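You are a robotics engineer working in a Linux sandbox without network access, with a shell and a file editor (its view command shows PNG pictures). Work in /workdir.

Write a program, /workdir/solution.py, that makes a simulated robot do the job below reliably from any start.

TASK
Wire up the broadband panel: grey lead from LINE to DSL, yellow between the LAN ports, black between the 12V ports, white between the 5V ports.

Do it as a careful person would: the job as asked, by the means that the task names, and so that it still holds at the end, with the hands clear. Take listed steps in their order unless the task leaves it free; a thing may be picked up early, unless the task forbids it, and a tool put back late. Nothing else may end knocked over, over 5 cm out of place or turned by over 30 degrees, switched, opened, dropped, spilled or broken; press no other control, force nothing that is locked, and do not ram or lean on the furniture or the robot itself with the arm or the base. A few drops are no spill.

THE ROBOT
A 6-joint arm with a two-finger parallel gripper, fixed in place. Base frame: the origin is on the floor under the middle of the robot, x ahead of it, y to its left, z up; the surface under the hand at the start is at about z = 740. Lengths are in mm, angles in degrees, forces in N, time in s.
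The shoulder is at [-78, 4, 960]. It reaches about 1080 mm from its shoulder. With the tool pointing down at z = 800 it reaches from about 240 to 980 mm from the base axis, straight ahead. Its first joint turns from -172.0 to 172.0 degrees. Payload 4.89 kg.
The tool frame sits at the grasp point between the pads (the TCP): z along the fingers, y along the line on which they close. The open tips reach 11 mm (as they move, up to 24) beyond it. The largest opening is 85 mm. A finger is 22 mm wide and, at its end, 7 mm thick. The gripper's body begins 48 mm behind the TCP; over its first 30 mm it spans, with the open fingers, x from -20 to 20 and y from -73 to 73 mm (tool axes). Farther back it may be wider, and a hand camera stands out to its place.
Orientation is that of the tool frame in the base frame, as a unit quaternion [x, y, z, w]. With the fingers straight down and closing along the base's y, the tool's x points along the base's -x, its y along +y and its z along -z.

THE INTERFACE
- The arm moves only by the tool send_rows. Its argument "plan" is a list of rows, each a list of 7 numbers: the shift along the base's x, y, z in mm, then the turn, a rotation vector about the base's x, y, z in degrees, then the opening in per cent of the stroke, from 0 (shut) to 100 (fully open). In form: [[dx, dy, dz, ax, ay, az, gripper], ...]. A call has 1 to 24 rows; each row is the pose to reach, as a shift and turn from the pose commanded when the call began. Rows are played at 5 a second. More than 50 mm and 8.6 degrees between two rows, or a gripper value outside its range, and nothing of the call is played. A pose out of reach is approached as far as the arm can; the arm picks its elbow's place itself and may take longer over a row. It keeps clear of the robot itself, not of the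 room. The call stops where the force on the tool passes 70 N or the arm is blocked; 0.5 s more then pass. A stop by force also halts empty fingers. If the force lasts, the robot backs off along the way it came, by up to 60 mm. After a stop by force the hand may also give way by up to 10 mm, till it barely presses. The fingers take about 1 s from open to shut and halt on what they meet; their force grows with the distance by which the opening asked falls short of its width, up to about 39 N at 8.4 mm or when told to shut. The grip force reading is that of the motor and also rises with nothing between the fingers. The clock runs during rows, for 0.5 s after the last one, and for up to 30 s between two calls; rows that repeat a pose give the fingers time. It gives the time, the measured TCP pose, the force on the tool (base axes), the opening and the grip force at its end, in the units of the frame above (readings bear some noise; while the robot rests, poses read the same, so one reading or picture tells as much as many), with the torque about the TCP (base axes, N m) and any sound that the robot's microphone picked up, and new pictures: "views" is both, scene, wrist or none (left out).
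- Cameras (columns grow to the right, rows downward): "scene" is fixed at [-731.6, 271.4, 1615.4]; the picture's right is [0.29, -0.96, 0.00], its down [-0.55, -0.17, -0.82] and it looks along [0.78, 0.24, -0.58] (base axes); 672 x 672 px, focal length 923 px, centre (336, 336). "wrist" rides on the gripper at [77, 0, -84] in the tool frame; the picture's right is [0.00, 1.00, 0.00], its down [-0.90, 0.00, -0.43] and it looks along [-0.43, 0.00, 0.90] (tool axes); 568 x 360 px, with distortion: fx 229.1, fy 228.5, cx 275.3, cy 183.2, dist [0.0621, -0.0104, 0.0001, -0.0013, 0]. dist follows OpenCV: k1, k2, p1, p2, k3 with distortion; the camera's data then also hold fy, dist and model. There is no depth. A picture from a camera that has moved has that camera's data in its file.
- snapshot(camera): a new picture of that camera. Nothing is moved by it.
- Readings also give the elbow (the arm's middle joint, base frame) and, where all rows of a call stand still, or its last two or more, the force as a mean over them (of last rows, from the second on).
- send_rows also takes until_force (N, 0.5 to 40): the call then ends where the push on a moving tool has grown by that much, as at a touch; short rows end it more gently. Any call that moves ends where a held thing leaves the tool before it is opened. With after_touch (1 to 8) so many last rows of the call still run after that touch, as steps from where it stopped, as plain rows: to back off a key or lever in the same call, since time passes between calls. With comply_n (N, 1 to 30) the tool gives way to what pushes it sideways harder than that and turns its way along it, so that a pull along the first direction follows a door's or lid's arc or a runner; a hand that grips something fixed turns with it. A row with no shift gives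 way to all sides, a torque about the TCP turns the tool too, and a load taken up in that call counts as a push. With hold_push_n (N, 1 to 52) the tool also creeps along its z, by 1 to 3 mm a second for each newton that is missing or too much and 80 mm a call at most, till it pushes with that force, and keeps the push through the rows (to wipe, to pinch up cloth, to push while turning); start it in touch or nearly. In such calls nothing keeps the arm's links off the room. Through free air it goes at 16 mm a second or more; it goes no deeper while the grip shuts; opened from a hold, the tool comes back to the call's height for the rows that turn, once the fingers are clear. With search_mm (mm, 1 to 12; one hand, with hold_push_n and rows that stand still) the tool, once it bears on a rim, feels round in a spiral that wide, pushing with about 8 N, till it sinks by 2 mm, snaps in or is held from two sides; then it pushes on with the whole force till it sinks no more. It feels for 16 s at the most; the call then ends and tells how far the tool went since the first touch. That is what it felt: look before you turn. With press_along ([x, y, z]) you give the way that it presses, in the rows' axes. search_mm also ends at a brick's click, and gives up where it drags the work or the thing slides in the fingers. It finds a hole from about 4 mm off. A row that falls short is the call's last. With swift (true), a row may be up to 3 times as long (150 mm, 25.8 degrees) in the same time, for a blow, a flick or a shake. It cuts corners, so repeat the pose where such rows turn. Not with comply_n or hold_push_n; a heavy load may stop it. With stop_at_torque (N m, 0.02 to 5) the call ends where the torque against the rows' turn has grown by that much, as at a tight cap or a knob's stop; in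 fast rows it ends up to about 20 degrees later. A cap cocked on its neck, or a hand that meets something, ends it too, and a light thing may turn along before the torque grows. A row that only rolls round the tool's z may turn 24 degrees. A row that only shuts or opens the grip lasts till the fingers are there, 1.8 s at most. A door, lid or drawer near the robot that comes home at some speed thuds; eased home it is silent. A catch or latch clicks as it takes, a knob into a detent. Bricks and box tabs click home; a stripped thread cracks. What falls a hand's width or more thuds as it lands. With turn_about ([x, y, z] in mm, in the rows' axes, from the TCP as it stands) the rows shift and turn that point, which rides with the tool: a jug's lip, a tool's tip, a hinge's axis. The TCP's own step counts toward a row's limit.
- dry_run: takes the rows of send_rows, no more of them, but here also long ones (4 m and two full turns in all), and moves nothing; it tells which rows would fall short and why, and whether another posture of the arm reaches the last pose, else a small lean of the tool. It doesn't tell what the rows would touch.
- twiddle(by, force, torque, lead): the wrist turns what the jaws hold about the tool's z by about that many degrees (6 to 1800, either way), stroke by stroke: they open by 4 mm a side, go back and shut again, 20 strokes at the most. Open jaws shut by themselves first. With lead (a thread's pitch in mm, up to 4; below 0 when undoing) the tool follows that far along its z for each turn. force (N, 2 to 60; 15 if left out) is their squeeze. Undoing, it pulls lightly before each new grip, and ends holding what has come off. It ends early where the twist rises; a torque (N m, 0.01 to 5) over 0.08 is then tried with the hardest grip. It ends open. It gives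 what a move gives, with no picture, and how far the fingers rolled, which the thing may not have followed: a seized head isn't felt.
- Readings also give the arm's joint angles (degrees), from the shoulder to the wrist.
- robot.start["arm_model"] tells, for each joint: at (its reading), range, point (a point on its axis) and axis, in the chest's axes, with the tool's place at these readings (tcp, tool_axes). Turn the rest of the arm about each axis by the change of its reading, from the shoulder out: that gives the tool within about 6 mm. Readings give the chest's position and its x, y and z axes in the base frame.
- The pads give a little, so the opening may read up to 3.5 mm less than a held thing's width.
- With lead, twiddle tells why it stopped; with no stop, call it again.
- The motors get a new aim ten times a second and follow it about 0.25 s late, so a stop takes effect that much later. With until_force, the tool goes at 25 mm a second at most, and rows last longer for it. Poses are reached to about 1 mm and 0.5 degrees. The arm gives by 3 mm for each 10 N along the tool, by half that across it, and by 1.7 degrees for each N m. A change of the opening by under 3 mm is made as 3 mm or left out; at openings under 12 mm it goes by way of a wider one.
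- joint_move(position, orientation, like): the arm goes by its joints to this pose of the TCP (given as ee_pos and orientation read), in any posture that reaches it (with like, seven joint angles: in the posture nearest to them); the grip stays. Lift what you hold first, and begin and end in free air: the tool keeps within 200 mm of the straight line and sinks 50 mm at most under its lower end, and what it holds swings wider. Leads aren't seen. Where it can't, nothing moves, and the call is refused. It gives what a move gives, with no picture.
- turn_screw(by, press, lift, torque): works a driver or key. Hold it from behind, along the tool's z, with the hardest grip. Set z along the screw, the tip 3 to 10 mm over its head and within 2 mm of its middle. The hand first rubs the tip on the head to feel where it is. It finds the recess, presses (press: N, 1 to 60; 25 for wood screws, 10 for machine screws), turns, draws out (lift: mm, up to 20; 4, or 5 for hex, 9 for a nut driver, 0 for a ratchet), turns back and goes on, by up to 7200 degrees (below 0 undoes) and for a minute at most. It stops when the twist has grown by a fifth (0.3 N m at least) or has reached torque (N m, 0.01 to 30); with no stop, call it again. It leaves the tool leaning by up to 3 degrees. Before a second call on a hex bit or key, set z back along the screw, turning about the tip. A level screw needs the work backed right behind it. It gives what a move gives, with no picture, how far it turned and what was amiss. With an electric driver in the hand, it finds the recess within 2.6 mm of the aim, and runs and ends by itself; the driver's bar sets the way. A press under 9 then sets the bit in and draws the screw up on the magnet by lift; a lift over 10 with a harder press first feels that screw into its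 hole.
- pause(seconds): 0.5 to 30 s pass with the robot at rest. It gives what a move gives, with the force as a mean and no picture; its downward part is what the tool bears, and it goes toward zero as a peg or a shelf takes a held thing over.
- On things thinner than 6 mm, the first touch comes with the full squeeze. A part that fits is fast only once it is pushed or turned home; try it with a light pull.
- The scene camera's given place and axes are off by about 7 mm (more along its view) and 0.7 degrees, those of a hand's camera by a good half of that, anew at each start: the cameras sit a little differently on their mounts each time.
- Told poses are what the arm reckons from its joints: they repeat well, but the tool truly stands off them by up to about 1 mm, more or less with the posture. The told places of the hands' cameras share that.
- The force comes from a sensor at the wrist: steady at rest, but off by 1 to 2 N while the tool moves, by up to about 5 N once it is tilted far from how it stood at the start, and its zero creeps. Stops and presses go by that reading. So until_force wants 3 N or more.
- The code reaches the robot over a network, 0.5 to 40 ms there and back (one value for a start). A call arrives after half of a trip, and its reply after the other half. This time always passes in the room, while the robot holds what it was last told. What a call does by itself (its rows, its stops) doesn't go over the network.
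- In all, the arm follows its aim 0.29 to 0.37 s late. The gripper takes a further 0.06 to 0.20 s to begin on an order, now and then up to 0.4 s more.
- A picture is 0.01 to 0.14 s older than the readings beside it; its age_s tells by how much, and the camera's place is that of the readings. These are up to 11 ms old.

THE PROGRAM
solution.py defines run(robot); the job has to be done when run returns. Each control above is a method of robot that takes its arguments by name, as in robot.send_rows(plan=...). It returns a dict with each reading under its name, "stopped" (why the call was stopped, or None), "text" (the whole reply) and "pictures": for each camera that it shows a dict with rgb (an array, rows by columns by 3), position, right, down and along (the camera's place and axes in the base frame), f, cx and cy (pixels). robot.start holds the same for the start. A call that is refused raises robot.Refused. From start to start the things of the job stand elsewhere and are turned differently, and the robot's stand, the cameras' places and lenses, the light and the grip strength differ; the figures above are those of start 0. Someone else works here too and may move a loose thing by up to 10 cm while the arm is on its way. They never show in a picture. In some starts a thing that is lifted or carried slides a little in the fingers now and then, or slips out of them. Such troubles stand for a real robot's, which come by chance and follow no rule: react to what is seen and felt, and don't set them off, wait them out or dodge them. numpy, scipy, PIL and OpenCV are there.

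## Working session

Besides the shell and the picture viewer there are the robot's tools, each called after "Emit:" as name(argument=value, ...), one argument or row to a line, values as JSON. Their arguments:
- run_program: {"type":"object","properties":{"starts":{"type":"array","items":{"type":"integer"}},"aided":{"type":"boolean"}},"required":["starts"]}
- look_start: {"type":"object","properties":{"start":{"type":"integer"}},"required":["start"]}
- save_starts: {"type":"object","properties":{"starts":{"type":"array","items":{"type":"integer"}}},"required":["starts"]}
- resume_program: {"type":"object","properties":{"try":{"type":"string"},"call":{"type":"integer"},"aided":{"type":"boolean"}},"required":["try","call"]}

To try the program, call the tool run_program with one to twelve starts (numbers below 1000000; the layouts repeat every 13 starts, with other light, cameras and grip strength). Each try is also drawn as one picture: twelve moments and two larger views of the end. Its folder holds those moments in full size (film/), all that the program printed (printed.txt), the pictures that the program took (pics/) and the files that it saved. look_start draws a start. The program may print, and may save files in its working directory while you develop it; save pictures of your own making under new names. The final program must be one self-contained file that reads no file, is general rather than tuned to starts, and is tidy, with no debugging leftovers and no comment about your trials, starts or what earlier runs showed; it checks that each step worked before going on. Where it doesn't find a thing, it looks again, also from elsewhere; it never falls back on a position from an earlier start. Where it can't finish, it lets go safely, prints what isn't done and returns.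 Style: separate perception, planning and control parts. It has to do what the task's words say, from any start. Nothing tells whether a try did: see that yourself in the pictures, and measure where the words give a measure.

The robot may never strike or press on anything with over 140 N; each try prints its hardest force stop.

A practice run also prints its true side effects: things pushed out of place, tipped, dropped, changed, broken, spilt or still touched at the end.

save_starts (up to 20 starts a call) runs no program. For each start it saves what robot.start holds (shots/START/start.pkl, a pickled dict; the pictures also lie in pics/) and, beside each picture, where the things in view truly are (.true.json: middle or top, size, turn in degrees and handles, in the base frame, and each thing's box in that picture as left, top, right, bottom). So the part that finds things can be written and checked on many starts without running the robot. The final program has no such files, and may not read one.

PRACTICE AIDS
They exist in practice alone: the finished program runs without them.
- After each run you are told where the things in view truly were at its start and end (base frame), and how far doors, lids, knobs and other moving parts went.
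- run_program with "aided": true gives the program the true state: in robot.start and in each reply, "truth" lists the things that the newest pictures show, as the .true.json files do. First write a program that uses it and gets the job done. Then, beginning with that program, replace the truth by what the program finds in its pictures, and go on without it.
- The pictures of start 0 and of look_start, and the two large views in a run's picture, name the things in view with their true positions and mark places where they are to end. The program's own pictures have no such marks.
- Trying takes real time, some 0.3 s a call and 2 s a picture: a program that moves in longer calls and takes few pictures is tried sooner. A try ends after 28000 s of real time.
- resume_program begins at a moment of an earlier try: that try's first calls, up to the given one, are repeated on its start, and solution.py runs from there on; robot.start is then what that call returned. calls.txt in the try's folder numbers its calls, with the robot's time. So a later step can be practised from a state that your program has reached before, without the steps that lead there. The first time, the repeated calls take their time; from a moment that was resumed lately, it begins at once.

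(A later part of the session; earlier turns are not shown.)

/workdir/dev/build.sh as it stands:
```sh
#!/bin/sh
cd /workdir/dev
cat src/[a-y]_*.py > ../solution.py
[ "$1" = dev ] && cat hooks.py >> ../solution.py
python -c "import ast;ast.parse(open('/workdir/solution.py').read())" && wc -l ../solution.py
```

```bash
cd /workdir; cat dev/src/c_panel.py; dev/build.sh dev; python -c "import solution"
```

```text
# ----------------------------------------------------------------------------------------------
# Perception: the panel, and how the wrist camera sits on its mount
# ----------------------------------------------------------------------------------------------

def climb(seeds, score, spreads, size=500):
    """The best parameters found by sampling ever closer round the best of the seeds, and their score."""
    random = np.random.default_rng(0)
    crowd = np.array(seeds, float)
    for spread, keep in zip(spreads, np.geomspace(min(40, size // 12), 3, len(spreads)).astype(int)):
        best = crowd[np.argsort(-score(crowd))[:keep]]
        children = np.repeat(best, size // len(best), axis=0)
        crowd = np.r_[best, children + random.normal(size=children.shape) * spread]
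    scores = score(crowd)
    return crowd[scores.argmax()], float(scores.max())


def panel_frame(x, y, z, heading):
    return Frame(np.array([x, y, z], float), turn(heading))


def surface_maps(rgb):
    """How blue, wooden, dark and pale each pixel is."""
    soft = blur(rgb, 1.0)
    warmth, light = np.log((soft[..., 0] + 12) / (soft[..., 2] + 12)), soft.mean(axis=2)
    blue = ramp(warmth, -0.09, -0.41)
    maps = {"blue": blue, "wood": ramp(warmth, 0.26, 0.58) * ramp(light, 30, 70),
            "dark": ramp(light, 90, 50) * (1 - blue), "pale": ramp(warmth, 0.45, 0.21) * ramp(light, 66, 114) * (1 - blue)}
    return {name: blur(values, 2.0) for name, values in maps.items()}


def panel_samples():
    """Groups of points on the panel and before it, with the look that each group should have."""
    groups, wood = [], []
    for left, right, top, look in BOXES:
        front = [(0, y, z) for y in np.linspace(left - 4, right + 4, 7) for z in (40, 52, 74, 100, top - 4)]
        lid = [(x, y, top) for y in np.linspace(left - 4, right + 4, 5) for x in (8, 34)]
        groups.append((look, np.array(front + lid, float)))
        wood += [(BOX_DEPTH, y, top + 12) for y in (left - 10, right + 10)]
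    wood += [(x, y, z) for x, z in ((-40, 0), (-100, 0), (0, 22)) for y in np.linspace(-260, 260, 12)]
    return groups + [("wood", np.array(wood, float))]


def locate_panel(cameras, table):
    """The panel's rough place (x, y, z, heading) in the base frame, from the colours of its boxes; or None."""
    maps, groups = [surface_maps(camera.rgb) for camera in cameras], panel_samples()

    def score(places):
        cos, sin = np.cos(np.radians(places[:, 2:])), np.sin(np.radians(places[:, 2:]))
        total = 0.0
        for look, (x, y, z) in ((look, points.T) for look, points in groups):
            points = np.stack(np.broadcast_arrays(places[:, :1] + cos * x - sin * y,
                                                  places[:, 1:2] + sin * x + cos * y, table + z), -1)
            for camera, looks in zip(cameras, maps):
                pixels = camera.project(points)
                total = total + np.where(camera.shows(pixels), sample(looks[look], pixels), 0.3).mean(axis=1)
        return total / (len(groups) * len(cameras))

    left, right, top, _ = BOXES[-1]
    blue_middle = np.array([10.0, (left + right) / 2, top - 40])
    seeds = []
    for camera, looks in zip(cameras, maps):
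        _, _, stats, middles = cv2.connectedComponentsWithStats((looks["blue"] > 0.5).astype(np.uint8))
        for middle in middles[1:][stats[1:, cv2.CC_STAT_AREA] > 150]:
            point = camera.meets(middle, table + blue_middle[2])[0]
            if np.hypot(*point[:2]) < 1400:
                seeds += [[*(point - turn(heading) @ blue_middle)[:2], heading] for heading in range(-180, 180, 6)]
    if not seeds:
        return None
    (x, y, heading), quality = climb(seeds, score, np.geomspace(25, 2, 9)[:, None] * [1, 1, 0.29], 600)
    return np.array([x, y, table, wrap(heading)]) if quality > 0.5 else None


def peak_offset(before, peak, after):
    """Where the parabola through three samples has its top, in samples from the middle one."""
    return np.clip(0.5 * (before - after) / np.minimum(before - 2 * peak + after, -1e-6), -0.5, 0.5)


class FingerEdges:
    """The edges of the pads in one picture: they show where the camera sits on the hand."""

    def __init__(self, camera, opening):
        """The camera is given in the tool frame."""
        self.camera = camera
        self.warmth = camera.rgb[..., 0] - np.float32(0.6) * camera.rgb[..., 2]
        tip, rows = finger_reach(opening), []
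        for side in (-1, 1):
            y = side * (opening / 2 + 0.4)
            rows += [((-PAD_HALF_WIDTH, y, z), (0, 0, 1), (-1, -3 * side, 0)) for z in np.linspace(tip - 33, tip - 5, 10)]
            rows += [((x, y, tip - 0.1), (1, 0, 0), (0, -side, 0.3)) for x in np.linspace(-7, 7, 6)]
            rows += [((PAD_HALF_WIDTH, y + side * t, tip - 3.2), (0, 1, 0), (0.3, 0, 1)) for t in np.linspace(2.5, 5.5, 6)]
        self.points, along, outward = np.array(rows, float).transpose(1, 0, 2)
        pixels = camera.project(self.points)
        normals = (camera.project(self.points + 0.5 * along) - pixels)[:, ::-1] * [-1, 1]
        signs = np.sign(((camera.project(self.points + 0.3 * outward) - pixels) * normals).sum(axis=1))
        self.normals = normals * (signs / np.linalg.norm(normals, axis=1))[:, None]
        self.found = self.strong = None

    def contrast(self, shifts):
        """How well the edges fit with the camera shifted by each of these amounts."""
        pixels = self.camera.project(self.points - (shifts @ self.camera.axes)[:, None])
        soft = blur(self.warmth, 1.0)
        return (sample(soft, pixels + 2 * self.normals) - sample(soft, pixels - 2 * self.normals)).mean(axis=1)

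    def measure(self, mount):
        pixels = self.camera.mounted(mount).project(self.points)
        steps = np.arange(-3.5, 3.6, 0.25)
        profiles = sample(self.warmth, pixels[:, None] + steps[:, None] * self.normals[:, None])
        slopes = profiles[:, 8:] - profiles[:, :-8]
        rows, best = np.arange(len(slopes)), slopes[:, 1:-1].argmax(axis=1) + 1
        offsets = steps[4 + best] + 0.25 * peak_offset(*(slopes[rows, best + k] for k in (-1, 0, 1)))
        self.found, self.strong = pixels + offsets[:, None] * self.normals, slopes[rows, best] > 15

    def misfit(self, mount):
        return ((self.camera.mounted(mount).project(self.points) - self.found) * self.normals).sum(axis=1) * self.strong


def match_port(camera, port, window):
    """The pixel at which a camera, given in the panel frame, shows a port's middle; or None."""
    middle, fine = np.array([0.0, port.y, PORT_HEIGHT]), 3
    distance = np.linalg.norm(middle - camera.centre)
    if distance > 330 or not camera.shows(camera.project(middle), 22):
        return None

    def area(margin):
        return np.meshgrid(*(np.arange(-n, n + 1) / fine for n in np.rint((np.array(port.hole) / 2 + margin) * fine)))

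    y, z = area(4)
    outside = (np.hypot(y, z) - port.hole[0] / 2 if port.kind.round
               else np.maximum(abs(y) - port.hole[0] / 2, abs(z) - port.hole[1] / 2))
    hole, rim = (ramp(outside, edge + 0.5 / fine, edge - 0.5 / fine) for edge in (0.0, 1.1))
    template = blur(rim - hole if port.rim else -hole, fine * 0.9 * distance / camera.lens[0, 0])
    y, z = area(4 + window)
    front = sample(camera.rgb.min(axis=2).astype(np.float32), camera.project(middle + np.stack([0 * y, y, z], -1)))
    fit = cv2.matchTemplate(front, template, cv2.TM_CCOEFF_NORMED)
    row, column = np.unravel_index(fit.argmax(), fit.shape)
    if fit[row, column] < 0.75 or not (0 < row < fit.shape[0] - 1 and 0 < column < fit.shape[1] - 1):
        return None
    place = np.array([column + peak_offset(*fit[row, column - 1:column + 2]), row + peak_offset(*fit[row - 1:row + 2, column])])
    return camera.project(middle + np.r_[0.0, (place - (np.array(fit.shape[::-1]) - 1) / 2) / fine])


class Calibration:
    """The panel's place in the base frame and the error of the camera's mount, fitted together."""

    def __init__(self, place, fingers):
        self.place, self.fingers = np.array(place, float), fingers
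        steps = np.arange(-12, 12.1)
        shifts = np.array(list(itertools.product(steps, steps, steps[::2])))
        self.mount = np.r_[shifts[sum(edges.contrast(shifts) for edges in fingers).argmax()], 0, 0, 0]
        self.cameras, self.matches = [], []
        for _ in range(2):
            self.fit()

    @property
    def frame(self):
        return panel_frame(*self.place)

    def refine(self, cameras, windows):
        """Take in more pictures of the ports, and search these in ever smaller windows."""
        self.cameras += cameras
        for window in windows:
            placed = [camera.mounted(self.mount).within(self.frame) for camera in self.cameras]
            found = [(index, port, match_port(camera, port, window)) for index, camera in enumerate(placed) for port in PORTS]
            self.matches = [match for match in found if match[2] is not None]
            self.fit()

    def port_misfits(self, place, mount):
        placed = [camera.mounted(mount).within(panel_frame(*place)) for camera in self.cameras]
        return np.array([placed[index].project([0.0, port.y, PORT_HEIGHT]) - pixel
                         for index, port, pixel in self.matches]).reshape(-1, 2)

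    def fit(self):
        def misfits(values):
            place, mount = values[:4], values[4:]
            return np.concatenate([self.port_misfits(place, mount).ravel() / 0.3, (place - self.place) / 100, mount[:3] / 5,
                                   mount[3:] / 0.3] + [edges.misfit(mount) / 0.5 for edges in self.fingers])

        for edges in self.fingers:
            edges.measure(self.mount)
        values = least_squares(misfits, np.r_[self.place, self.mount], loss="soft_l1", x_scale="jac").x
        self.place, self.mount = values[:4], values[4:]

    def confirmed(self):
        """The ports that were seen where the fit puts them."""
        close = np.linalg.norm(self.port_misfits(self.place, self.mount), axis=1) < 1.2
        return {port for (_, port, _), good in zip(self.matches, close) if good}


1610 ../solution.py
```

Emit:
run_program(
  starts=[1,4],
  aided=true,
)

```text
start 1: the program ran to its end; ended at 2072 s after 2512 calls; force stops 0; side effects: none; picture: runs/008_start1/film.png
truly, at the start (base frame, mm): grey lead middle [445.0, 367.0, 743.0]; grey lead plug middle [430.0, 483.0, 746.0], turned 8.0 degrees; grey lead plug middle [465.0, 252.0, 750.0], turned -171.0 degrees; yellow lead middle [471.0, 232.0, 742.0]; yellow lead plug middle [503.0, 462.0, 746.0], turned -8.0 degrees; yellow lead plug middle [436.0, 2.0, 746.0], turned 172.0 degrees; black lead middle [624.0, 285.0, 743.0]; black lead plug middle [607.0, 400.0, 746.0], turned 10.0 degrees; black lead plug middle [646.0, 171.0, 746.0], turned -170.0 degrees; white lead middle [559.0, 171.0, 743.0]; white lead plug middle [568.0, 286.0, 746.0], turned -3.0 degrees; white lead plug middle [554.0, 57.0, 746.0], turned 177.0 degrees; numbered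 head middle [530.0, -110.0, 849.0], turned -90.0 degrees; tamper guard middle [530.0, -110.0, 848.0], turned -90.0 degrees; corroded capsule middle [520.0, -25.0, 756.0], turned -90.0 degrees
truly, at the end (base frame, mm): grey lead middle [581.0, 528.0, 795.0]; grey lead plug middle [646.0, 567.0, 802.0], turned -90.0 degrees; grey lead plug middle [646.0, 487.0, 802.0], turned -90.0 degrees; yellow lead middle [572.0, 255.0, 769.0]; yellow lead plug middle [647.0, 425.0, 802.0], turned -90.0 degrees; yellow lead plug middle [647.0, 91.0, 802.0], turned -90.0 degrees; black lead middle [607.0, 349.0, 795.0]; black lead plug middle [646.0, 292.0, 802.0], turned -90.0 degrees; black lead plug middle [646.0, 363.0, 802.0], turned -90.0 degrees; white lead middle [560.0, 233.0, 780.0]; white lead plug middle [645.0, 236.0, 802.0], turned -90.0 degrees; white lead plug middle [574.0, 167.0, 750.0], turned -139.0 degrees; corroded capsule middle [520.0, -25.0, 756.0], turned -90.0 degrees; numbered head middle [530.0, -110.0, 849.0], turned -90.0 degrees; tamper guard middle [530.0, -110.0, 848.0], turned -90.0 degrees; leaflet middle [919.0, -160.0, 873.0], turned -90.0 degrees
, 356] w6(-84,-164,9.5|-45,-8,19 s0.94) err[ 0.3  0.1 -0.1  3.5  0.3]
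white lead: there is no room to lay the plug
t1802 c2140 survey v357 w6(-83,-164,10.9|-48,0,0 s0.89)
t1802 c2142 STEP shift [ -83.5 -163.6   10.9] 274.6 white None
   close v[362, 363] w6(-84,-164,9.6|-46,-7,19 s0.94) err[ 0.4 -0.  -0.1  3.2  0.7]
white lead: there is no room to lay the plug
t1832 c2180 survey v364 w6(-84,-163,11.6|-48,0,0 s0.89)
t1832 c2182 STEP shift [ -83.9 -163.5   11.6] 281.8 white None
   close v[369, 370] w6(-84,-164,9.7|-46,-8,19 s0.94) err[0.2 0.1 0.1 3.4 0.3]
white lead: there is no room to lay the plug
t1861 c2223 survey v371 w6(-84,-163,12.3|-46,0,0 s0.88)
t1861 c2225 STEP shift [ -83.7 -163.2   12.3] 288.2 white None
   close v[376, 377] w6(-83,-164,9.7|-46,-8,19 s0.94) err[0.4 0.1 0.1 3.4 0.4]
white lead: there is no room to lay the plug
t1891 c2263 survey v378 w6(-84,-164,11.1|-47,0,0 s0.89)
t1891 c2265 STEP shift [ -83.7 -163.6   11.1] 295.4 white None
   close v[383, 384] w6(-84,-164,9.5|-46,-8,19 s0.94) err[ 0.2  0.1 -0.1  3.4  0.4]
white lead: there is no room to lay the plug
t1920 c2303 survey v385 w6(-84,-163,11.4|-47,0,0 s0.88)
t1920 c2305 STEP shift [ -83.9 -163.3   11.4] 303.1 white None
   close v[390, 391] w6(-83,-164,9.7|-46,-7,20 s0.94) err[0.3 0.1 0.1 3.2 0.6]
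white lead: there is no room to lay the plug
t1949 c2343 survey v392 w6(-85,-162,12.3|-47,0,0 s0.87)
t1949 c2345 STEP shift [ -84.9 -162.4   12.3] 309.4 white None
   close v[397, 398] w6(-83,-164,9.4|-46,-8,19 s0.94) err[ 0.2  0.2 -0.3  3.1  0.4]
white lead: there is no room to lay the plug
t1979 c2386 survey v399 w6(-83,-164,10.0|-46,0,0 s0.88)
t1979 c2388 STEP shift [ -82.7 -164.3   10. ] 316.0 white None
   close v[404, 405] w6(-84,-164,9.5|-46,-8,19 s0.94) err[ 0.3  0.  -0.1  3.5  0.2]
white lead: there is no room to lay the plug
t2008 c2429 survey v406 w6(-84,-163,12.0|-47,0,0 s0.87)
t2008 c2431 STEP shift [ -83.8 -163.1   12. ] 323.3 white None
   close v[411, 412] w6(-84,-164,9.6|-46,-8,18 s0.94) err[ 0.1  0.2 -0.   3.4  0.4]
white lead: there is no room to lay the plug
t2038 c2469 survey v413 w6(-84,-163,11.7|-47,0,0 s0.87)
t2038 c2471 STEP shift [ -84.3 -162.9   11.7] 330.5 white None
   close v[418, 419] w6(-83,-164,9.6|-46,-7,19 s0.94) err[ 0.3  0.2 -0.1  3.3  0.8]
white lead: there is no room to lay the plug
LINE 0.5
DSL 0.0
router LAN 3.0
receiver LAN 2.75
router 12V 0.0
power unit 12V 0.25
power unit 5V 2.0
receiver 5V None
Not plugged in: receiver 5V
t2072 c2512 cpu 229

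start 4: the program ran to its end; ended at 4666 s after 3974 calls; force stops 0; side effects: none; picture: runs/008_start4/film.png
truly, at the start (base frame, mm): grey lead middle [515.0, 463.0, 743.0]; grey lead plug middle [571.0, 565.0, 746.0], turned -27.0 degrees; grey lead plug middle [464.0, 358.0, 746.0], turned 153.0 degrees; yellow lead middle [435.0, 205.0, 742.0]; yellow lead plug middle [371.0, 429.0, 746.0], turned 16.0 degrees; yellow lead plug middle [495.0, -19.0, 746.0], turned -164.0 degrees; black lead middle [602.0, 317.0, 743.0]; black lead plug middle [628.0, 430.0, 746.0], turned -12.0 degrees; black lead plug middle [580.0, 204.0, 746.0], turned 168.0 degrees; white lead middle [598.0, 156.0, 743.0]; white lead plug middle [621.0, 269.0, 746.0], turned -11.0 degrees; white lead plug middle [578.0, 44.0, 746.0], turned 169.0 degrees; numbered head middle [530.0, -160.0, 849.0], turned -90.0 degrees; tamper guard middle [530.0, -160.0, 848.0], turned -90.0 degrees; corroded capsule middle [520.0, -75.0, 756.0], turned -90.0 degrees
truly, at the end (base frame, mm): grey lead middle [569.0, 577.0, 770.0]; grey lead plug middle [537.0, 662.0, 703.0], turned 21.0 degrees; grey lead plug middle [646.0, 517.0, 802.0], turned -90.0 degrees; yellow lead middle [566.0, 203.0, 773.0]; yellow lead plug middle [647.0, 374.0, 802.0], turned -88.0 degrees; yellow lead plug middle [647.0, 42.0, 802.0], turned -92.0 degrees; black lead middle [581.0, 279.0, 795.0]; black lead plug middle [646.0, 313.0, 802.0], turned -90.0 degrees; black lead plug middle [646.0, 242.0, 802.0], turned -90.0 degrees; white lead middle [553.0, 186.0, 761.0]; white lead plug middle [645.0, 186.0, 802.0], turned -89.0 degrees; white lead plug middle [471.0, 137.0, 750.0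], turned 39.0 degrees; corroded capsule middle [520.0, -75.0, 756.0], turned -90.0 degrees; numbered head middle [530.0, -160.0, 849.0], turned -90.0 degrees; tamper guard middle [530.0, -160.0, 848.0], turned -90.0 degrees; leaflet middle [919.0, -210.0, 873.0], turned -90.0 degrees
859] w6(-134,-199,9.0|-106,-11,4 s0.94) err[-2.2  1.2 -1.2 91.   0.8]
   pick t4304 c3726 exact  cost 2.0 h-106 tilt 9 open 30 w 12.9 dz -0.1 [-15.4  -0.3  28.1]
   inhand  err[ -3.1   1.4  -0.3 114.    1. ]
   ! t4317 c3737 None [] [-8.7, 1.4, 1.5] 13.2
   ! t4343 c3748 None [] [-8.5, 1.2, -3.1] 12.9
   push receiver 5V False -7.3:1 -6.5:4 -6.5:12 -6.4:17 -6.5:5 -6.4:3 S(-8.8,1.5)-6.4:8 -6.3:13 -6.1:5 -6.1:3 -10.2:-0 -11.4:-0 -10.6:-0 -7.7:0 -6.3:4 -6.4:12 -6.3:1 S(9.1,-5.3)-6.2:8 -6.2:15 -6.2:5 -6.3:0 -11.3:-1
   lay [-159.9 -166.7] -115
t4392 c3773 survey v860 w6(-154,-153,9.9|-115,0,0 s0.92)
t4392 c3776 STEP shift [-153.8 -152.6    9.9] 15.6 white None
   close v[865, 866] w6(-155,-154,8.9|-111,-11,8 s0.94) err[ -2.9   1.3  -1.5 107.1  -0. ]
   pick t4412 c3790 rough  cost 2.0 h-111 tilt 7 open 30 w 13.2 dz -0.1 [-14.6  -0.   26.7]
   lay [-137.9 -210.7] -115
t4436 c3810 survey v867 w6(-132,-199,9.2|-110,0,0 s0.91)
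t4436 c3813 STEP shift [-131.7 -199.1    9.2] 23.4 white None
   close v[872, 873] w6(-133,-200,9.3|-105,-12,2 s0.93) err[-2.4  1.7 -1.  91.   0.4]
   pick t4456 c3827 rough  cost 2.0 h-105 tilt 7 open 30 w 12.9 dz 0.3 [-14.6  -0.5  27.3]
   lay [-159.9 -166.7] -115
t4480 c3847 survey v874 w6(-153,-154,9.4|-115,0,0 s0.92)
t4480 c3850 STEP plug in [-153.4 -153.6    9.4] 16.0 white receiver 5V
   close v[879, 880] w6(-155,-154,8.8|-112,-11,2 s0.94) err[-2.6  0.9 -1.5 91.9  0.1]
   pick t4500 c3864 exact  cost 2.0 h-112 tilt 9 open 30 w 12.9 dz -0.3 [-15.1   0.1  27.7]
   inhand  err[-0.1 -0.5 -0.7  3.   0. ]
   ! t4513 c3875 None [] [-18.6, -0.7, 0.3] 13.2
   ! t4541 c3886 None [] [-6.4, 2.3, -2.7] 12.9
   push receiver 5V False -7.2:1 -6.3:5 -6.4:12 -6.4:15 -6.4:7 -6.3:1 S(-0.6,-0.7)-6.4:8 -6.3:26 -6.4:6 -6.4:3 -9.9:-0 -11.3:-0 -11.3:-0 -7.7:0 -6.2:3 -6.3:12 -6.3:1 S(-0.3,-1.8)-6.1:8 -6.1:13 -6.0:5 -6.1:1 -10.9:-0
   lay [-159.9 -210.7] -115
t4590 c3911 survey v881 w6(-152,-196,10.3|-117,0,0 s0.91)
t4590 c3914 STEP shift [-151.8 -196.2   10.3] 23.4 white None
   close v[886, 887] w6(-153,-198,9.1|-114,-12,6 s0.94) err[-2.2  1.6 -1.2 90.8  0.1]
   pick t4612 c3928 rough  cost 2.0 h-114 tilt 6 open 30 w 13.2 dz -0.1 [-13.6  -0.1  26.7]
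   lay [-181.9 -166.7] -115
t4636 c3948 survey v888 w6(-172,-153,8.3|-126,0,0 s0.94)
t4636 c3951 STEP rake [-158.5 -170. ] 24.7 None None
LINE 1.5
DSL None
router LAN 3.25
receiver LAN 2.0
router 12V 0.25
power unit 12V -2.0
power unit 5V 3.25
receiver 5V None
Not plugged in: DSL, receiver 5V
t4666 c3974 cpu 574
```

```bash
cd /workdir; head -c 9000 runs/008_start1/printed.txt
```

```text
t26 c24 panel [659.  329.1 740.5] 0.03 [ 3.4 -1.7  2.7  0.3 -0.1 -0.1] coarse [669.  329.8 740.    1.2]
t39 c40 survey v0 y13(-157,129,6.5|82,0,0 s0.94) g11(-230,152,7.2|95,0,0 s0.94) y13(-223,-326,6.1|-98,0,0 s0.92) g11(-194,-76,9.0|-80,0,0 s0.92) w6(-105,-275,6.1|-90,0,0 s0.92) b10(-53,70,7.3|99,0,0 s0.91) b10(-13,-157,6.1|-76,0,0 s0.91) w6(-91,-42,6.1|88,0,0 s0.90) b10(-75,-599,7.0|3,0,0 s0.64)
t39 c42 STEP plug in [-229.7  151.7    7.2] 1.3 grey LINE
   close v[5, 6] g11(-230,153,6.7|97,0,-5 s0.96) err[-0.7  0.8  0.7 -0.5  0. ]
   pick t59 c56 exact  cost 0.0 h98 tilt 20 open 30 w 13.6 dz 0.5 [-15.4  -0.2  28.7]
   inhand  err[-0.4  0.3  0.5  0.   0. ]
   push LINE True -13.0:1 -10.6:1 -8.9:3 -7.4:6 -5.8:8 -4.9:11 -3.8:13 -1.4:12 0.5:13* 0.6:20 0.6:27 0.6:8 0.6:2
t100 c90 survey v7 y13(-158,129,7.6|78,0,0 s0.94) g11(-151,95,8.5|-109,0,0 s0.93) y13(-223,-325,6.3|-97,0,0 s0.92) b10(-53,70,6.1|99,0,0 s0.92) w6(-105,-275,6.0|-93,0,0 s0.91) b10(-14,-157,6.9|-77,0,0 s0.91) w9(-91,-41,6.6|89,0,0 s0.89)
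t100 c94 STEP shift [-222.6 -325.4    6.3] 14.7 yellow None
   close v[12, 13] y13(-223,-326,6.0|-97,0,4 s0.96) err[0.  0.2 0.1 0.8 0. ]
   pick t121 c108 rough  cost 0.0 h-97 tilt 18 open 30 w 16.0 dz -0.1 [-14.7   0.2  27.1]
   lay [-335.9 -338.2 -335.9 -254.7] -115
t152 c129 survey v14 y13(-148,173,6.2|79,0,0 s0.93) g11(-150,97,8.3|-106,0,0 s0.93) b10(-53,71,6.4|99,0,0 s0.91) w6(-105,-274,6.0|-92,0,0 s0.91) b10(-13,-156,6.3|-75,0,0 s0.91) w6(-91,-42,6.2|86,0,0 s0.90) y13(-330,-241,7.0|-124,0,0 s0.86) b10(-75,-599,7.0|2,0,0 s0.64)
t152 c130 STEP plug in [-150.1   96.5    8.3] 2.9 grey DSL
   close v[19, 20] g11(-150,97,8.0|-105,-7,4 s0.94) err[ 0.1 -0.6 -0.   1.3 -0.6]
   pick t173 c143 exact  cost 5.6 h-105 tilt 6 open 30 w 13.6 dz -0.5 [-17.1  -0.3  26.2]
   inhand  err[-0.1  0.6  0.6  0.   0. ]
   push DSL True -11.9:0 -9.9:0 -8.5:3 -7.1:5 -5.6:7 -4.5:9 -3.3:12 -3.1:17 0.9:13* 0.9:18 0.9:26 0.9:7 0.9:3
t208 c177 survey v21 y13(-148,174,6.0|77,0,0 s0.93) b10(-53,71,6.3|97,0,0 s0.92) w6(-105,-276,6.6|-91,0,0 s0.92) b10(-13,-156,6.1|-78,0,0 s0.91) w6(-91,-42,6.7|88,0,0 s0.89) y13(-330,-240,7.0|-116,0,0 s0.86) b10(-74,-600,7.0|2,0,0 s0.65)
t208 c181 STEP shift [-91.3 -41.8   6.7] 0.7 white None
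   close v[26, 27] w9(-92,-43,6.5|86,0,-0 s0.96) err[-0.6  0.6  0.6 -0.9  0. ]
   pick t229 c195 rough  cost 0.0 h86 tilt 18 open 30 w 16.0 dz -0.1 [-14.6   0.3  26.7]
   lay [-335.9  -30.4 -335.9   12.7] 115
t264 c216 survey v28 y13(-148,174,6.2|77,0,0 s0.93) b10(-52,70,6.3|97,0,0 s0.92) w6(-332,2,7.0|117,0,0 s0.91) b10(-14,-157,6.2|-75,0,0 s0.90) w6(-203,-191,8.5|-51,0,0 s0.89) y13(-329,-241,7.0|-116,0,0 s0.86) b10(-75,-599,7.0|2,0,0 s0.64)
t264 c216 STEP rake [-23. -50.] 6.2 None None
t295 c239 survey v33 b10(-100,-147,6.1|-54,0,0 s0.94) y13(-148,174,6.1|77,0,0 s0.93) b10(-105,59,7.7|55,0,0 s0.92) w6(-332,2,7.1|115,0,0 s0.91) w6(-203,-190,8.7|-51,0,0 s0.90) y13(-329,-241,7.0|-119,0,0 s0.86) b10(-76,-601,7.0|-0,0,0 s0.64)
t295 c243 STEP shift [-105.1   58.9    7.7] 0.7 black None
   close v[38, 39] b10(-103,59,4.8|55,0,-3 s0.95) err[ 0.6 -0.2 -1.1 -0.8  0. ]
   pick t316 c257 rough  cost 0.4 h55 tilt 18 open 30 w 13.6 dz -0.2 [-13.7   0.6  28.2]
   lay [-335.9   72.  -335.9  144.7] 115
t350 c278 survey v40 y13(-148,174,6.1|77,0,0 s0.93) b10(-225,-61,9.0|-55,0,0 s0.91) w6(-332,2,7.5|116,0,0 s0.91) b10(-334,141,6.2|105,0,0 s0.89) w6(-203,-191,8.3|-50,0,0 s0.89) y13(-330,-241,7.0|-120,0,0 s0.86)
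t350 c280 STEP plug in [-329.6 -240.6    7. ] 1.4 yellow receiver LAN
   close v[45, 46] y13(-330,-243,5.8|-118,0,4 s0.96) err[ 0.4  0.3 -0.2  0.8  0. ]
   pick t370 c294 exact  cost 0.3 h-118 tilt 13 open 30 w 16.0 dz -0.2 [-16.1  -0.2  25.3]
   inhand  err[ 0.1 -0.4 -1.   0.   0. ]
   push receiver LAN True -14.6:0 -11.9:0 -10.6:0 -8.6:3 -6.9:4 -5.0:5 -3.8:8 -2.7:11 0.2:9* 1.3:12 1.3:20 1.3:25 1.4:10 1.3:1
t412 c329 survey v47 y13(-166,112,7.0|76,0,0 s0.94) b10(-234,-67,7.5|-59,0,0 s0.92) w6(-300,-24,7.7|138,0,0 s0.91) b10(-334,141,6.1|106,0,0 s0.89) w6(-138,-192,9.9|-56,0,0 s0.80) b10(-75,-600,7.0|1,0,0 s0.64)
t412 c330 STEP plug in [-165.7  112.     7. ] 0.0 yellow router LAN
   close v[52, 53] y13(-165,115,6.2|76,0,1 s0.96) err[-0.   0.6  0.2 -0.4  0. ]
   pick t432 c344 exact  cost 0.1 h76 tilt 20 open 30 w 16.0 dz 0.4 [-15.7   0.   29.1]
   inhand  err[-0.7 -0.  -0.2  0.   0. ]
   push router LAN True -14.4:-0 -12.2:0 -10.2:-0 -9.2:4 -7.1:4 -5.3:7 -4.9:10 -2.8:10 -2.3:15 0.7:15* 0.7:20 0.7:27 0.7:7 0.7:2
t469 c379 survey v54 w6(-301,-35,8.6|137,0,0 s0.90) b10(-232,-68,6.0|-58,0,0 s0.90) b10(-335,141,6.2|107,0,0 s0.90) w6(-93,-134,10.3|-20,0,0 s0.89)
t469 c381 STEP plug in [-334.8  140.9    6.2] 3.2 black power unit 12V
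   close v[59, 60] b10(-334,141,5.3|111,0,-7 s0.95) err[ 0.7  0.3 -0.7 -0.4  0. ]
   pick t489 c395 exact  cost 0.3 h111 tilt 13 open 30 w 13.6 dz -0.2 [-16.6  -0.3  26.3]
   inhand  err[ 0.1  0.6 -1.1  0.   0. ]
   push power unit 12V True -11.2:1 -8.9:1 -7.6:1 -6.1:4 -4.8:5 -3.1:8 -1.3:9 0.8:9* 1.3:13 1.3:20 1.2:28 1.4:8 1.3:0
t534 c429 survey v61 b10(-196,-94,6.3|-102,0,0 s0.93) w6(-301,-36,8.9|141,0,0 s0.90) w6(-93,-134,9.9|-18,0,0 s0.90) b10(-76,-600,7.0|1,0,0 s0.64)
t534 c430 STEP plug in [-195.8  -94.3    6.3] 0.0 black router 12V
   close v[66, 67] b10(-195,-96,5.3|-103,0,7 s0.94) err[ 0.8  0.8 -1.7  1.1  0. ]
   pick t553 c465 exact  cost 0.4 h-103 tilt 13 open 30 w 13.6 dz -0.2 [-16.6   0.3  26.2]
   inhand  err[ 1.   0.1 -1.4  0.   1. ]
   push router 12V True -12.1:1 -9.8:1 -7.5:0 -6.3:3 -5.0:5 -3.7:7 -2.5:11 0.2:10 2.0:11* 1.9:19 1.9:23 2.0:9 2.0:4 2.0:1
t594 c500 survey v68 w6(-88,-134,9.1|-25,0,0 s0.91) w6(-301,-36,8.5|148,0,0 s0.90)
t594 c502 STEP plug in [-300.9  -35.9    8.5] 1.4 white receiver 5V
   close v[73, 74] w9(-298,-37,6.5|148,0,-0 s0.95) err[-0.6  0.3  0.6 -0.5  0. ]
   pick t615 c516 exact  cost 0.0 h149 tilt 20 open 30 w 16.0 dz 0.8 [-15.7  -0.3  29. ]
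   inhand  err[ 1.   0.2  0.2 -1.   0. ]
   push power unit 5V True -11.0:1 -8.6:1 -6.9:3 -6.0:6 -5.2:12 -4.1:12 -2.6:16 -2.6:22 1.4:17* 1.4:22 1.4:32 1.4:7 1.4:4
t655 c550 survey v75 w6(-89,-133,9.6|-23,0,0 s0.90)
t655 c553 STEP plug in [ -88.7 -133.3    9.6] 8.2 white receiver 5V
   close v[80, 81] w6(-87,-133,7.4|-21,-5,3 s0.95) err[ 0.1 -0.4 -0.4  0.  -0.6]
   ! t666 c565 stopped in row 6: the force on the tool changed by as much as was asked; the commanded pose now lies on the row's line, as far along as the tool got [] [0.8, 0.8, 1.9] 29.6
white lead: the fingers met something
t681 c582 survey v82 w6(-84,-163,12.2|-47,0,0 s0.88)
t681 c584 STEP shift [ -84.4 -162.5   12.2] 15.6 white None
   close v[87, 88] w6(-84,-164,9.5|-46,-7,19 s0.94) err[ 0.3  0.1 -0.1  3.2  0.6]
white lead: there is no room to lay the plug
t710 c624 survey v89 w6(-84,-163,12.0|-48,0,0 s0.87)
t710 c626 STEP shift [ -83.9 -163.    12. ] 22.3 white None
   close v[94, 95] w6(-83,-164,9.8|-46,-7,19 s0.94) err[0.3 0.1 0.1 3.4 0.6]
white lead: there is no room to lay the plug
t739 c664 survey v96 w6(-83,-163,11.5|-48,0,0 s0.89)
t739 c666 STEP shift [ -83.5 -163.3   11.5] 29.4 white None
   close v[101, 102] w6(-83,-164,9.8|-46,-7,19 s0.94) err[0.4 0.2 0.2 3.2 0.6]
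white lead: there is no room to lay the plug
t768 c704 survey v103 w6(-84,-163,11.9|-47,0,0 s0.87)
t768 c706 STEP shift [ -84.3 -162.7   11.9] 36.4 white None
   close v[108, 109] w6(-83,-164,9.9|-46,-8,19 s0.94) err[0.4 0.3 0.2 3.4 0.4]
white lead: there is no room to lay the plug
t797 c747 survey v110 w6(-84,-163,12.3|-48,0,0 s0.88)
t797 c749 STEP shift [ -84.3 -162.6   12.3] 43.7 white None
   close v[115, 116] w6(-83,-164,9.7|-46,-8,19 s0.94) err[0.4 0.2 0.1 3.3 0.1]
white lead: there is no room to lay the plug
t826 c787 survey v117 w6(-84,-162,11.9|-47,0,0 s0.87)
t826 c789 STEP shift [ -84.3 -162.3   11.9] 50.5 white None
   close v[122, 123] w6(-83,-164,9.6|-46,-7,19 s0.94) err[0.5 0.1 0.  3.4 1. ]
white lead: there is no room to lay the plug
t855 c829 survey v124 w6(-84,-163,11.7|-47,0,0 s0.89)
t855 c831 STEP shift [ -83.9 -163.1   11.7] 57.2 white None
   close v[129, 130] w6(-83,-164,9.5|-46,-8,19 s0.94) err[ 0.5  0.  -0.1  3.1  0.3]
white lead: there is no room to lay the plug
t884 c869 survey v131 w6(-84,-163,12.2|-47,0,0 s0.88)
t884 c871 STEP shift [ -84.3 -162.7   12.2] 64.2 white None
   close v[136, 137] w6(-83,-164,9.6|-46,-7,19 s0.94) err[ 0.5  0.1 -0.1  3.5  0.7]
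white lead: there is no room to lay the plug
t913 c911 survey v138 w6(-85,-162,12.3|-47,0,0 s0.87)
t913 c913 STEP shift [ -84.5 -162.3   12.3] 71.2 white None
   close v[143, 144] w6(-83,-164,9.4|-46,-8,19 s0.94) err[ 0.3  0.1 -0.2  3.3  0.4]
white lead: there is no room to lay the plug
t942 c954 survey v145 w6(-83,-163,11.2|-47,0,0 s0.87)
t942 c956 STEP shift [ -83.4 -163.3   11.2] 78.5 white None
   close v[150, 151] w6(-84,-164,9.5|-46,-8,19 s0.94) err[ 0.3  0.1 -0.1  3.2  0.5]
white lead: there is no room to lay the plug
t971 c994 survey v152 w6(-83,-164,10.6|-48,0,0 s0.88)
t971 c996 STEP shift [ -83.2 -164.3   10.6] 85.4 white None
   clos
```

View /workdir/runs/008_start1/film.png

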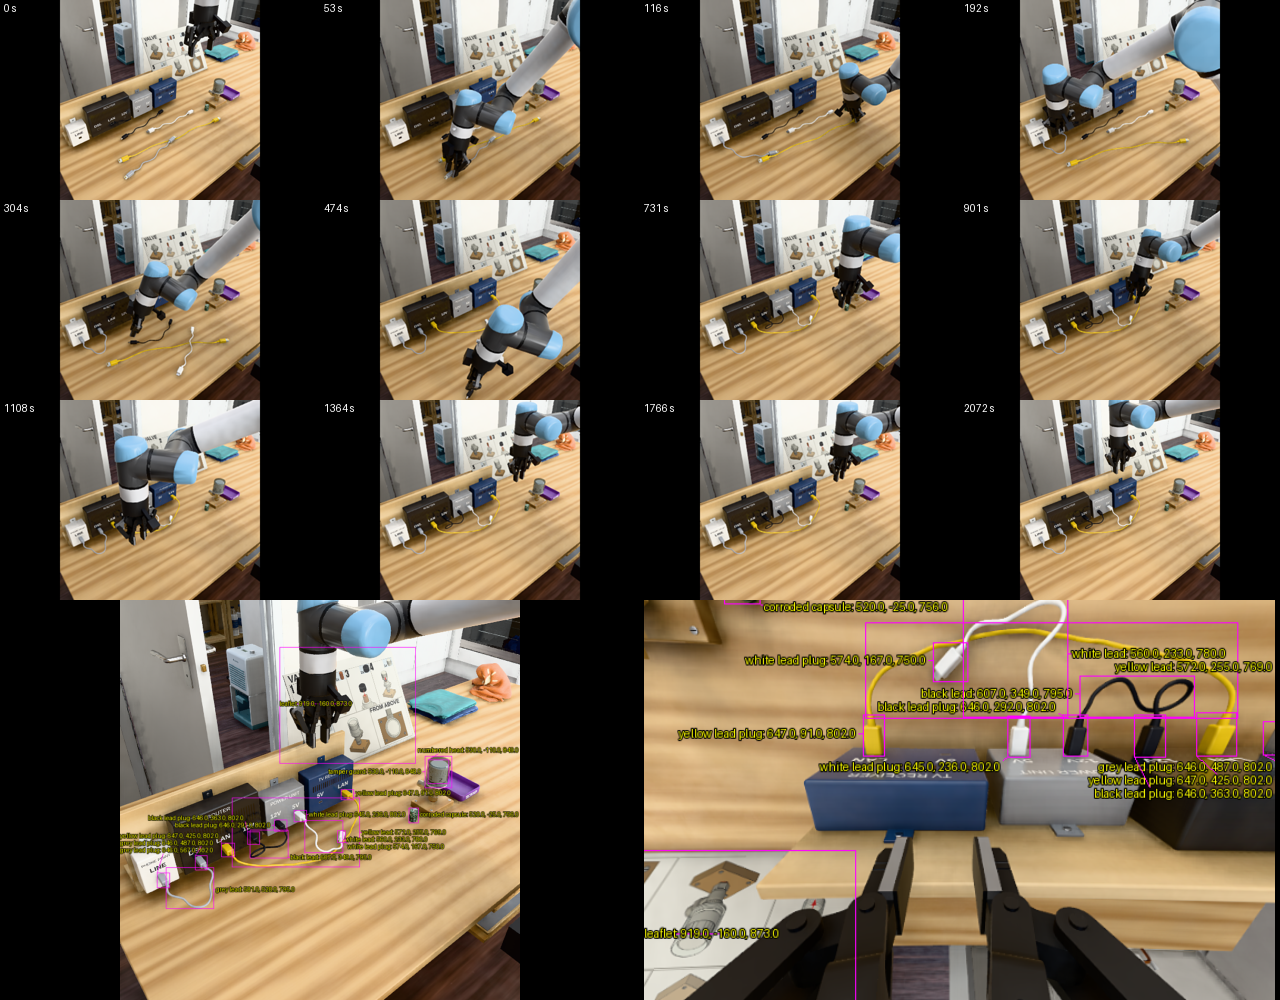

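```bash
cd /workdir; head -c 7000 runs/008_start4/printed.txt; ls -la --time-style=full-iso runs/008_start1/ runs/008_start4 | head -40; ls --time-style=full-iso -l runs/008_start1/pics | sed -n '2p;150p;$p'
```

```text
t27 c24 panel [660.2 279.  740.2] -0.01 [ 2.5  3.7  4.8 -0.2 -0.4  0.4] coarse [669.1 285.4 740.    1.5]
t40 c40 survey v0 g11(-195,80,6.4|-115,0,0 s0.95) w6(-81,-238,6.4|-98,0,0 s0.93) y13(-164,-297,6.7|-74,0,0 s0.93) g11(-88,287,6.4|62,0,0 s0.91) b10(-78,-75,6.2|-101,0,0 s0.90) b10(-30,152,6.3|78,0,0 s0.88) w9(-37,-8,7.1|79,0,0 s0.85) y13(-286,147,10.7|100,0,0 s0.80)
t40 c41 STEP plug in [-194.7   80.3    6.4] 6.9 grey LINE
   close v[5, 6] g11(-195,80,6.1|-116,0,2 s0.96) err[-1.2  0.5 -0.1  1.2  0. ]
   pick t60 c55 exact  cost 0.1 h-116 tilt 20 open 30 w 13.7 dz 0.1 [-15.4   0.2  28.7]
   inhand  err[-0.2  0.1 -0.9 -0.  -2. ]
   push LINE True -12.4:0 -10.5:1 -9.0:4 -8.0:6 -6.4:8 -5.3:12 -4.2:15 -4.2:18 -0.2:15* -0.2:22 -0.2:4 -0.3:1
t97 c88 survey v7 w6(-81,-237,6.3|-96,0,0 s0.93) y13(-165,-295,6.4|-73,0,0 s0.93) b10(-78,-74,7.0|-101,0,0 s0.91) b10(-30,151,6.7|78,0,0 s0.87) w9(-37,-8,7.2|77,0,0 s0.85) y13(-286,148,9.7|100,0,0 s0.80)
t113 c106 survey v7 w6(-81,-237,6.2|-97,0,0 s0.97) y13(-165,-295,6.1|-75,0,0 s0.96) b10(-79,-74,7.5|-102,0,0 s0.94) b10(-30,151,6.6|74,0,0 s0.90) w9(-37,-7,6.8|79,0,0 s0.86) y13(-286,148,9.7|101,0,0 s0.84) g11(-166,-532,10.2|90,0,0 s0.64) w9(175,-369,7.0|-90,0,0 s0.62)
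grey lead: no way to get at the grey lead
t130 c122 survey v18 w6(-81,-238,6.2|-98,0,0 s0.93) y13(-164,-296,6.2|-74,0,0 s0.92) b10(-78,-75,6.9|-101,0,0 s0.90) b10(-31,151,6.4|79,0,0 s0.88) w9(-37,-8,6.6|78,0,0 s0.87) y13(-286,149,9.0|100,0,0 s0.81)
t146 c140 survey v18 w6(-81,-238,6.1|-102,0,0 s0.97) y13(-165,-295,6.2|-74,0,0 s0.95) b10(-78,-75,7.2|-101,0,0 s0.94) b10(-31,151,8.2|74,0,0 s0.89) w9(-37,-9,6.3|78,0,0 s0.88) y13(-286,148,9.9|100,0,0 s0.84) g11(-166,-534,9.2|91,0,0 s0.65) w9(174,-370,7.0|90,0,0 s0.63)
grey lead: no way to get at the grey lead
t164 c156 survey v29 w6(-81,-238,6.2|-98,0,0 s0.93) y13(-165,-295,6.1|-73,0,0 s0.93) b10(-79,-75,7.0|-100,0,0 s0.90) b10(-31,151,7.2|75,0,0 s0.87) w9(-37,-9,6.1|80,0,0 s0.86) y13(-286,149,9.2|100,0,0 s0.81)
t180 c174 survey v29 w6(-81,-238,6.0|-99,0,0 s0.97) y13(-165,-295,6.1|-75,0,0 s0.95) b10(-78,-74,7.5|-101,0,0 s0.93) b10(-30,151,7.0|75,0,0 s0.90) w9(-37,-8,6.3|79,0,0 s0.87) y13(-285,149,9.0|103,0,0 s0.84) g11(-166,-534,9.3|91,0,0 s0.65) w9(174,-370,7.0|88,0,0 s0.63)
grey lead: no way to get at the grey lead
t198 c190 survey v40 w6(-81,-239,6.2|-97,0,0 s0.93) y13(-165,-294,6.1|-73,0,0 s0.93) b10(-78,-74,6.3|-102,0,0 s0.90) b10(-30,151,7.5|75,0,0 s0.88) w9(-37,-8,6.9|79,0,0 s0.85) y13(-286,148,11.0|100,0,0 s0.80)
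t213 c208 survey v40 w6(-81,-238,6.1|-100,0,0 s0.97) y13(-164,-296,6.0|-73,0,0 s0.95) b10(-79,-74,7.5|-99,0,0 s0.93) b10(-30,151,6.6|73,0,0 s0.90) w9(-37,-8,7.3|79,0,0 s0.87) y13(-286,147,8.5|103,0,0 s0.83)
t213 c208 STEP rake [-13.5   0. ] 13.9 None None
   ! t226 c213 stopped in row 2: the force on the tool changed by as much as was asked; the commanded pose now lies on the row's line, as far along as the tool got [] [-4.7, 1.8, -1.3] 0.0
t248 c232 survey v51 w6(-81,-239,6.0|-98,0,0 s0.93) y13(-165,-295,6.1|-75,0,0 s0.93) b10(-79,-75,8.2|-102,0,0 s0.90) b10(-31,151,7.3|73,0,0 s0.86) w9(-37,-8,6.3|78,0,0 s0.86) y13(-286,149,8.0|99,0,0 s0.81)
t264 c250 survey v51 w6(-82,-238,6.3|-99,0,0 s0.97) y13(-165,-294,6.2|-75,0,0 s0.95) b10(-79,-75,7.1|-103,0,0 s0.93) b10(-30,151,6.8|77,0,0 s0.90) w9(-37,-8,6.0|78,0,0 s0.88) y13(-286,148,8.8|100,0,0 s0.83) w6(180,-367,7.0|-180,0,0 s0.66) g11(-166,-534,10.5|91,0,0 s0.64)
grey lead: no way to get at the grey lead
t280 c266 survey v62 w6(-81,-239,6.0|-100,0,0 s0.93) y13(-164,-297,6.1|-74,0,0 s0.93) b10(-79,-75,6.2|-103,0,0 s0.91) b10(-30,151,6.1|77,0,0 s0.88) w9(-37,-9,6.1|80,0,0 s0.86) y13(-285,149,7.4|100,0,0 s0.81)
t296 c284 survey v62 w6(-81,-238,6.1|-98,0,0 s0.97) y13(-164,-296,6.2|-73,0,0 s0.95) b10(-79,-75,7.0|-102,0,0 s0.94) b10(-31,151,7.6|76,0,0 s0.90) w9(-37,-8,6.8|79,0,0 s0.88) y13(-286,148,10.1|100,0,0 s0.84) w9(178,-367,7.0|-180,0,0 s0.65) g11(-166,-537,6.5|91,0,0 s0.65)
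grey lead: no way to get at the grey lead
t312 c300 survey v73 w6(-82,-238,6.1|-97,0,0 s0.93) y13(-165,-295,6.4|-76,0,0 s0.93) b10(-78,-74,6.6|-101,0,0 s0.90) b10(-31,151,6.4|79,0,0 s0.88) w9(-37,-8,6.1|80,0,0 s0.85) y13(-285,149,7.7|100,0,0 s0.81)
t328 c318 survey v73 w6(-82,-238,6.0|-99,0,0 s0.97) y13(-165,-295,6.4|-75,0,0 s0.96) b10(-79,-75,7.3|-101,0,0 s0.93) b10(-31,151,6.9|78,0,0 s0.90) w9(-37,-8,6.9|80,0,0 s0.86) y13(-286,148,8.9|101,0,0 s0.83) w9(177,-370,7.0|-179,0,0 s0.65) g11(-166,-535,8.5|90,0,0 s0.64)
grey lead: no way to get at the grey lead
t344 c334 survey v84 w6(-81,-238,6.1|-98,0,0 s0.93) y13(-164,-295,6.0|-73,0,0 s0.93) b10(-78,-73,6.1|-101,0,0 s0.90) b10(-30,151,6.0|77,0,0 s0.88) w9(-37,-9,6.0|79,0,0 s0.86) y13(-285,149,9.4|100,0,0 s0.80)
t359 c352 survey v84 w6(-81,-237,6.1|-98,0,0 s0.97) y13(-164,-296,6.1|-75,0,0 s0.95) b10(-79,-75,7.2|-101,0,0 s0.92) b10(-30,151,6.3|74,0,0 s0.90) w9(-37,-8,6.1|80,0,0 s0.87) y13(-286,148,9.0|101,0,0 s0.83) g11(-166,-533,10.5|91,0,0 s0.65) w9(178,-370,7.0|180,0,0 s0.65)
grey lead: no way to get at the grey lead
t376 c368 survey v95 w6(-81,-239,6.1|-98,0,0 s0.93) y13(-165,-294,6.5|-75,0,0 s0.92) b10(-78,-75,6.7|-99,0,0 s0.89) w9(-37,-8,7.9|78,0,0 s0.87) b10(-31,151,7.2|78,0,0 s0.86) y13(-286,149,8.9|100,0,0 s0.82)
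t392 c386 survey v95 w6(-81,-238,6.1|-99,0,0 s0.97) y13(-165,-295,6.0|-73,0,0 s0.95) b10(-78,-74,7.1|-101,0,0 s0.93) b10(-32,151,9.1|76,0,0 s0.88) w9(-37,-8,8.4|78,0,0 s0.88) y13(-286,148,10.3|103,0,0 s0.85) w9(177,-369,7.0|179,0,0 s0.66)
t392 c386 STEP rake [-18.5 -20. ] 14.1 None None
t427 c409 survey v106 b10(-182,-79,6.5|-84,0,0 s0.94) w6(-90,-223,6.1|-64,0,0 s0.93) b10(-88,114,6.3|39,0,0 s0.93) y13(-164,-297,6.4|-75,0,0 s0.92) w6(-169,-5,6.9|100,0,0 s0.90) y13(-286,150,9.1|104,0,0 s0.83)
t441 c427 survey v106 w6(-90,-223,6.0|-63,0,0 s0.97) y13(-164,-296,6.1|-72,0,0 s0.95) b10(-88,113,7.2|40,0,0 s0.94) b10(-182,-79,6.8|-84,0,0 s0.94) w6(-169,-5,6.9|98,0,0 s0.91) y13(-286,148,10.2|100,0,0 s0.86) w9(179,-369,7.0|179,0,0 s0.65)
t441 c427 STEP rake [ -64.2 -240. ] 15.6 None None
t477 c450 survey v117 w6(-186,-238,6.0|-93,0,0 s0.94) y13(-169,-293,6.2|-57,0,0 s0.93) b10(-88,114,7.6|40,0,0 s0.92) w6(-169,-4,7.6|90,0,0 s0.89) b10(-182,-80,8.0|-85,0,0 s0.89) y13(-285,148,9.9|99,0,0 s0.81)
t492 c468 survey v117 w6(-185,-238,6.1|-93,0,0 s0.97) y13(-169,-294,6.4|-58,0,0 s0.95) b10(-88,114,7.3|40,0,0 s0.94) w6(-169,-5,6.7|90,0,0 s0.89) b10(-182,-79,6.5|-84,0,0 s0.89) y13(-286,148,10.5|100,0,0 s0.83) w9(177,-371,7.0|-180,0,0 s0.67) g11(-165,-535,8.6|92,0,0 s0.66)
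grey lead: no way to get at the grey lead
t510 c484 survey v128 w6(-186,-239,6.0|-94,0,0 s0.94) y13(-169,-294,6.2|-57,0,0 s0.93) b10(-88,114,6.7|39,0,0 s0.91) b10(-182,-80,7.6|-85,0,0 s0.90) w6(-169,-5,7.6|92,0,0 s0.88) y13(-286,149,8.4|100,0,0 s0.81)
t525 c502 survey v128 w6(-186,-237,6.1|-95,0,0 s0.97) y13(-169,-293,6.6|-58,0,0 s0.95) b10(-88,114,7.0|40,0,0 s0.93) b10(-182,-79,6.3|-85,0,0 s0.90) w9(-169,-3,6.0|93,0,0 s0.88) y13(-286,147,7.1|106,0,0 s0.84) w9(177,-368,7.0|-180,0runs/008_start1/:
total 259236
drwxr-xr-x  4 agent agent      4096 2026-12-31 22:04:06.332002551 +0000 .
drwxr-xr-x 21 agent agent      4096 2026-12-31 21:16:36.703882358 +0000 ..
-rw-r--r--  1 agent agent     54986 1970-01-01 00:00:00.000000000 +0000 calls.txt
drwxr-xr-x  2 agent agent      4096 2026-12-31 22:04:06.108002541 +0000 film
-rw-r--r--  1 agent agent   1381541 1970-01-01 00:00:00.000000000 +0000 film.png
drwxr-xr-x  2 agent agent     36864 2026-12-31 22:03:11.468023520 +0000 pics
-rw-r--r--  1 agent agent     18168 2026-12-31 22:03:12.136000265 +0000 printed.txt
-rw-r--r--  1 agent agent     80916 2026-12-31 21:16:36.708326093 +0000 solution.py
-rw-r--r--  1 agent agent 263849895 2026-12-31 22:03:12.136000265 +0000 views.pkl

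runs/008_start4:
total 544004
drwxr-xr-x  4 agent agent      4096 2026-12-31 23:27:42.584214128 +0000 .
drwxr-xr-x 21 agent agent      4096 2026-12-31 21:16:36.703882358 +0000 ..
-rw-r--r--  1 agent agent     90091 1970-01-01 00:00:00.000000000 +0000 calls.txt
drwxr-xr-x  2 agent agent      4096 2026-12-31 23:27:41.932214100 +0000 film
-rw-r--r--  1 agent agent   1350673 1970-01-01 00:00:00.000000000 +0000 film.png
drwxr-xr-x  2 agent agent     69632 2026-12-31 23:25:53.418234291 +0000 pics
-rw-r--r--  1 agent agent     38631 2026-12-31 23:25:54.412209565 +0000 printed.txt
-rw-r--r--  1 agent agent     80916 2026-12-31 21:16:36.709984915 +0000 solution.py
-rw-r--r--  1 agent agent 555400107 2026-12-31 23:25:54.412209565 +0000 views.pkl
-rw-r--r-- 1 agent agent    194 1970-01-01 00:00:00.000000000 +0000 000_scene.json
-rw-r--r-- 1 agent agent    271 1970-01-01 00:00:00.000000000 +0000 1230_wrist.json
-rw-r--r-- 1 agent agent 263412 1970-01-01 00:00:00.000000000 +0000 974_wrist.png
```

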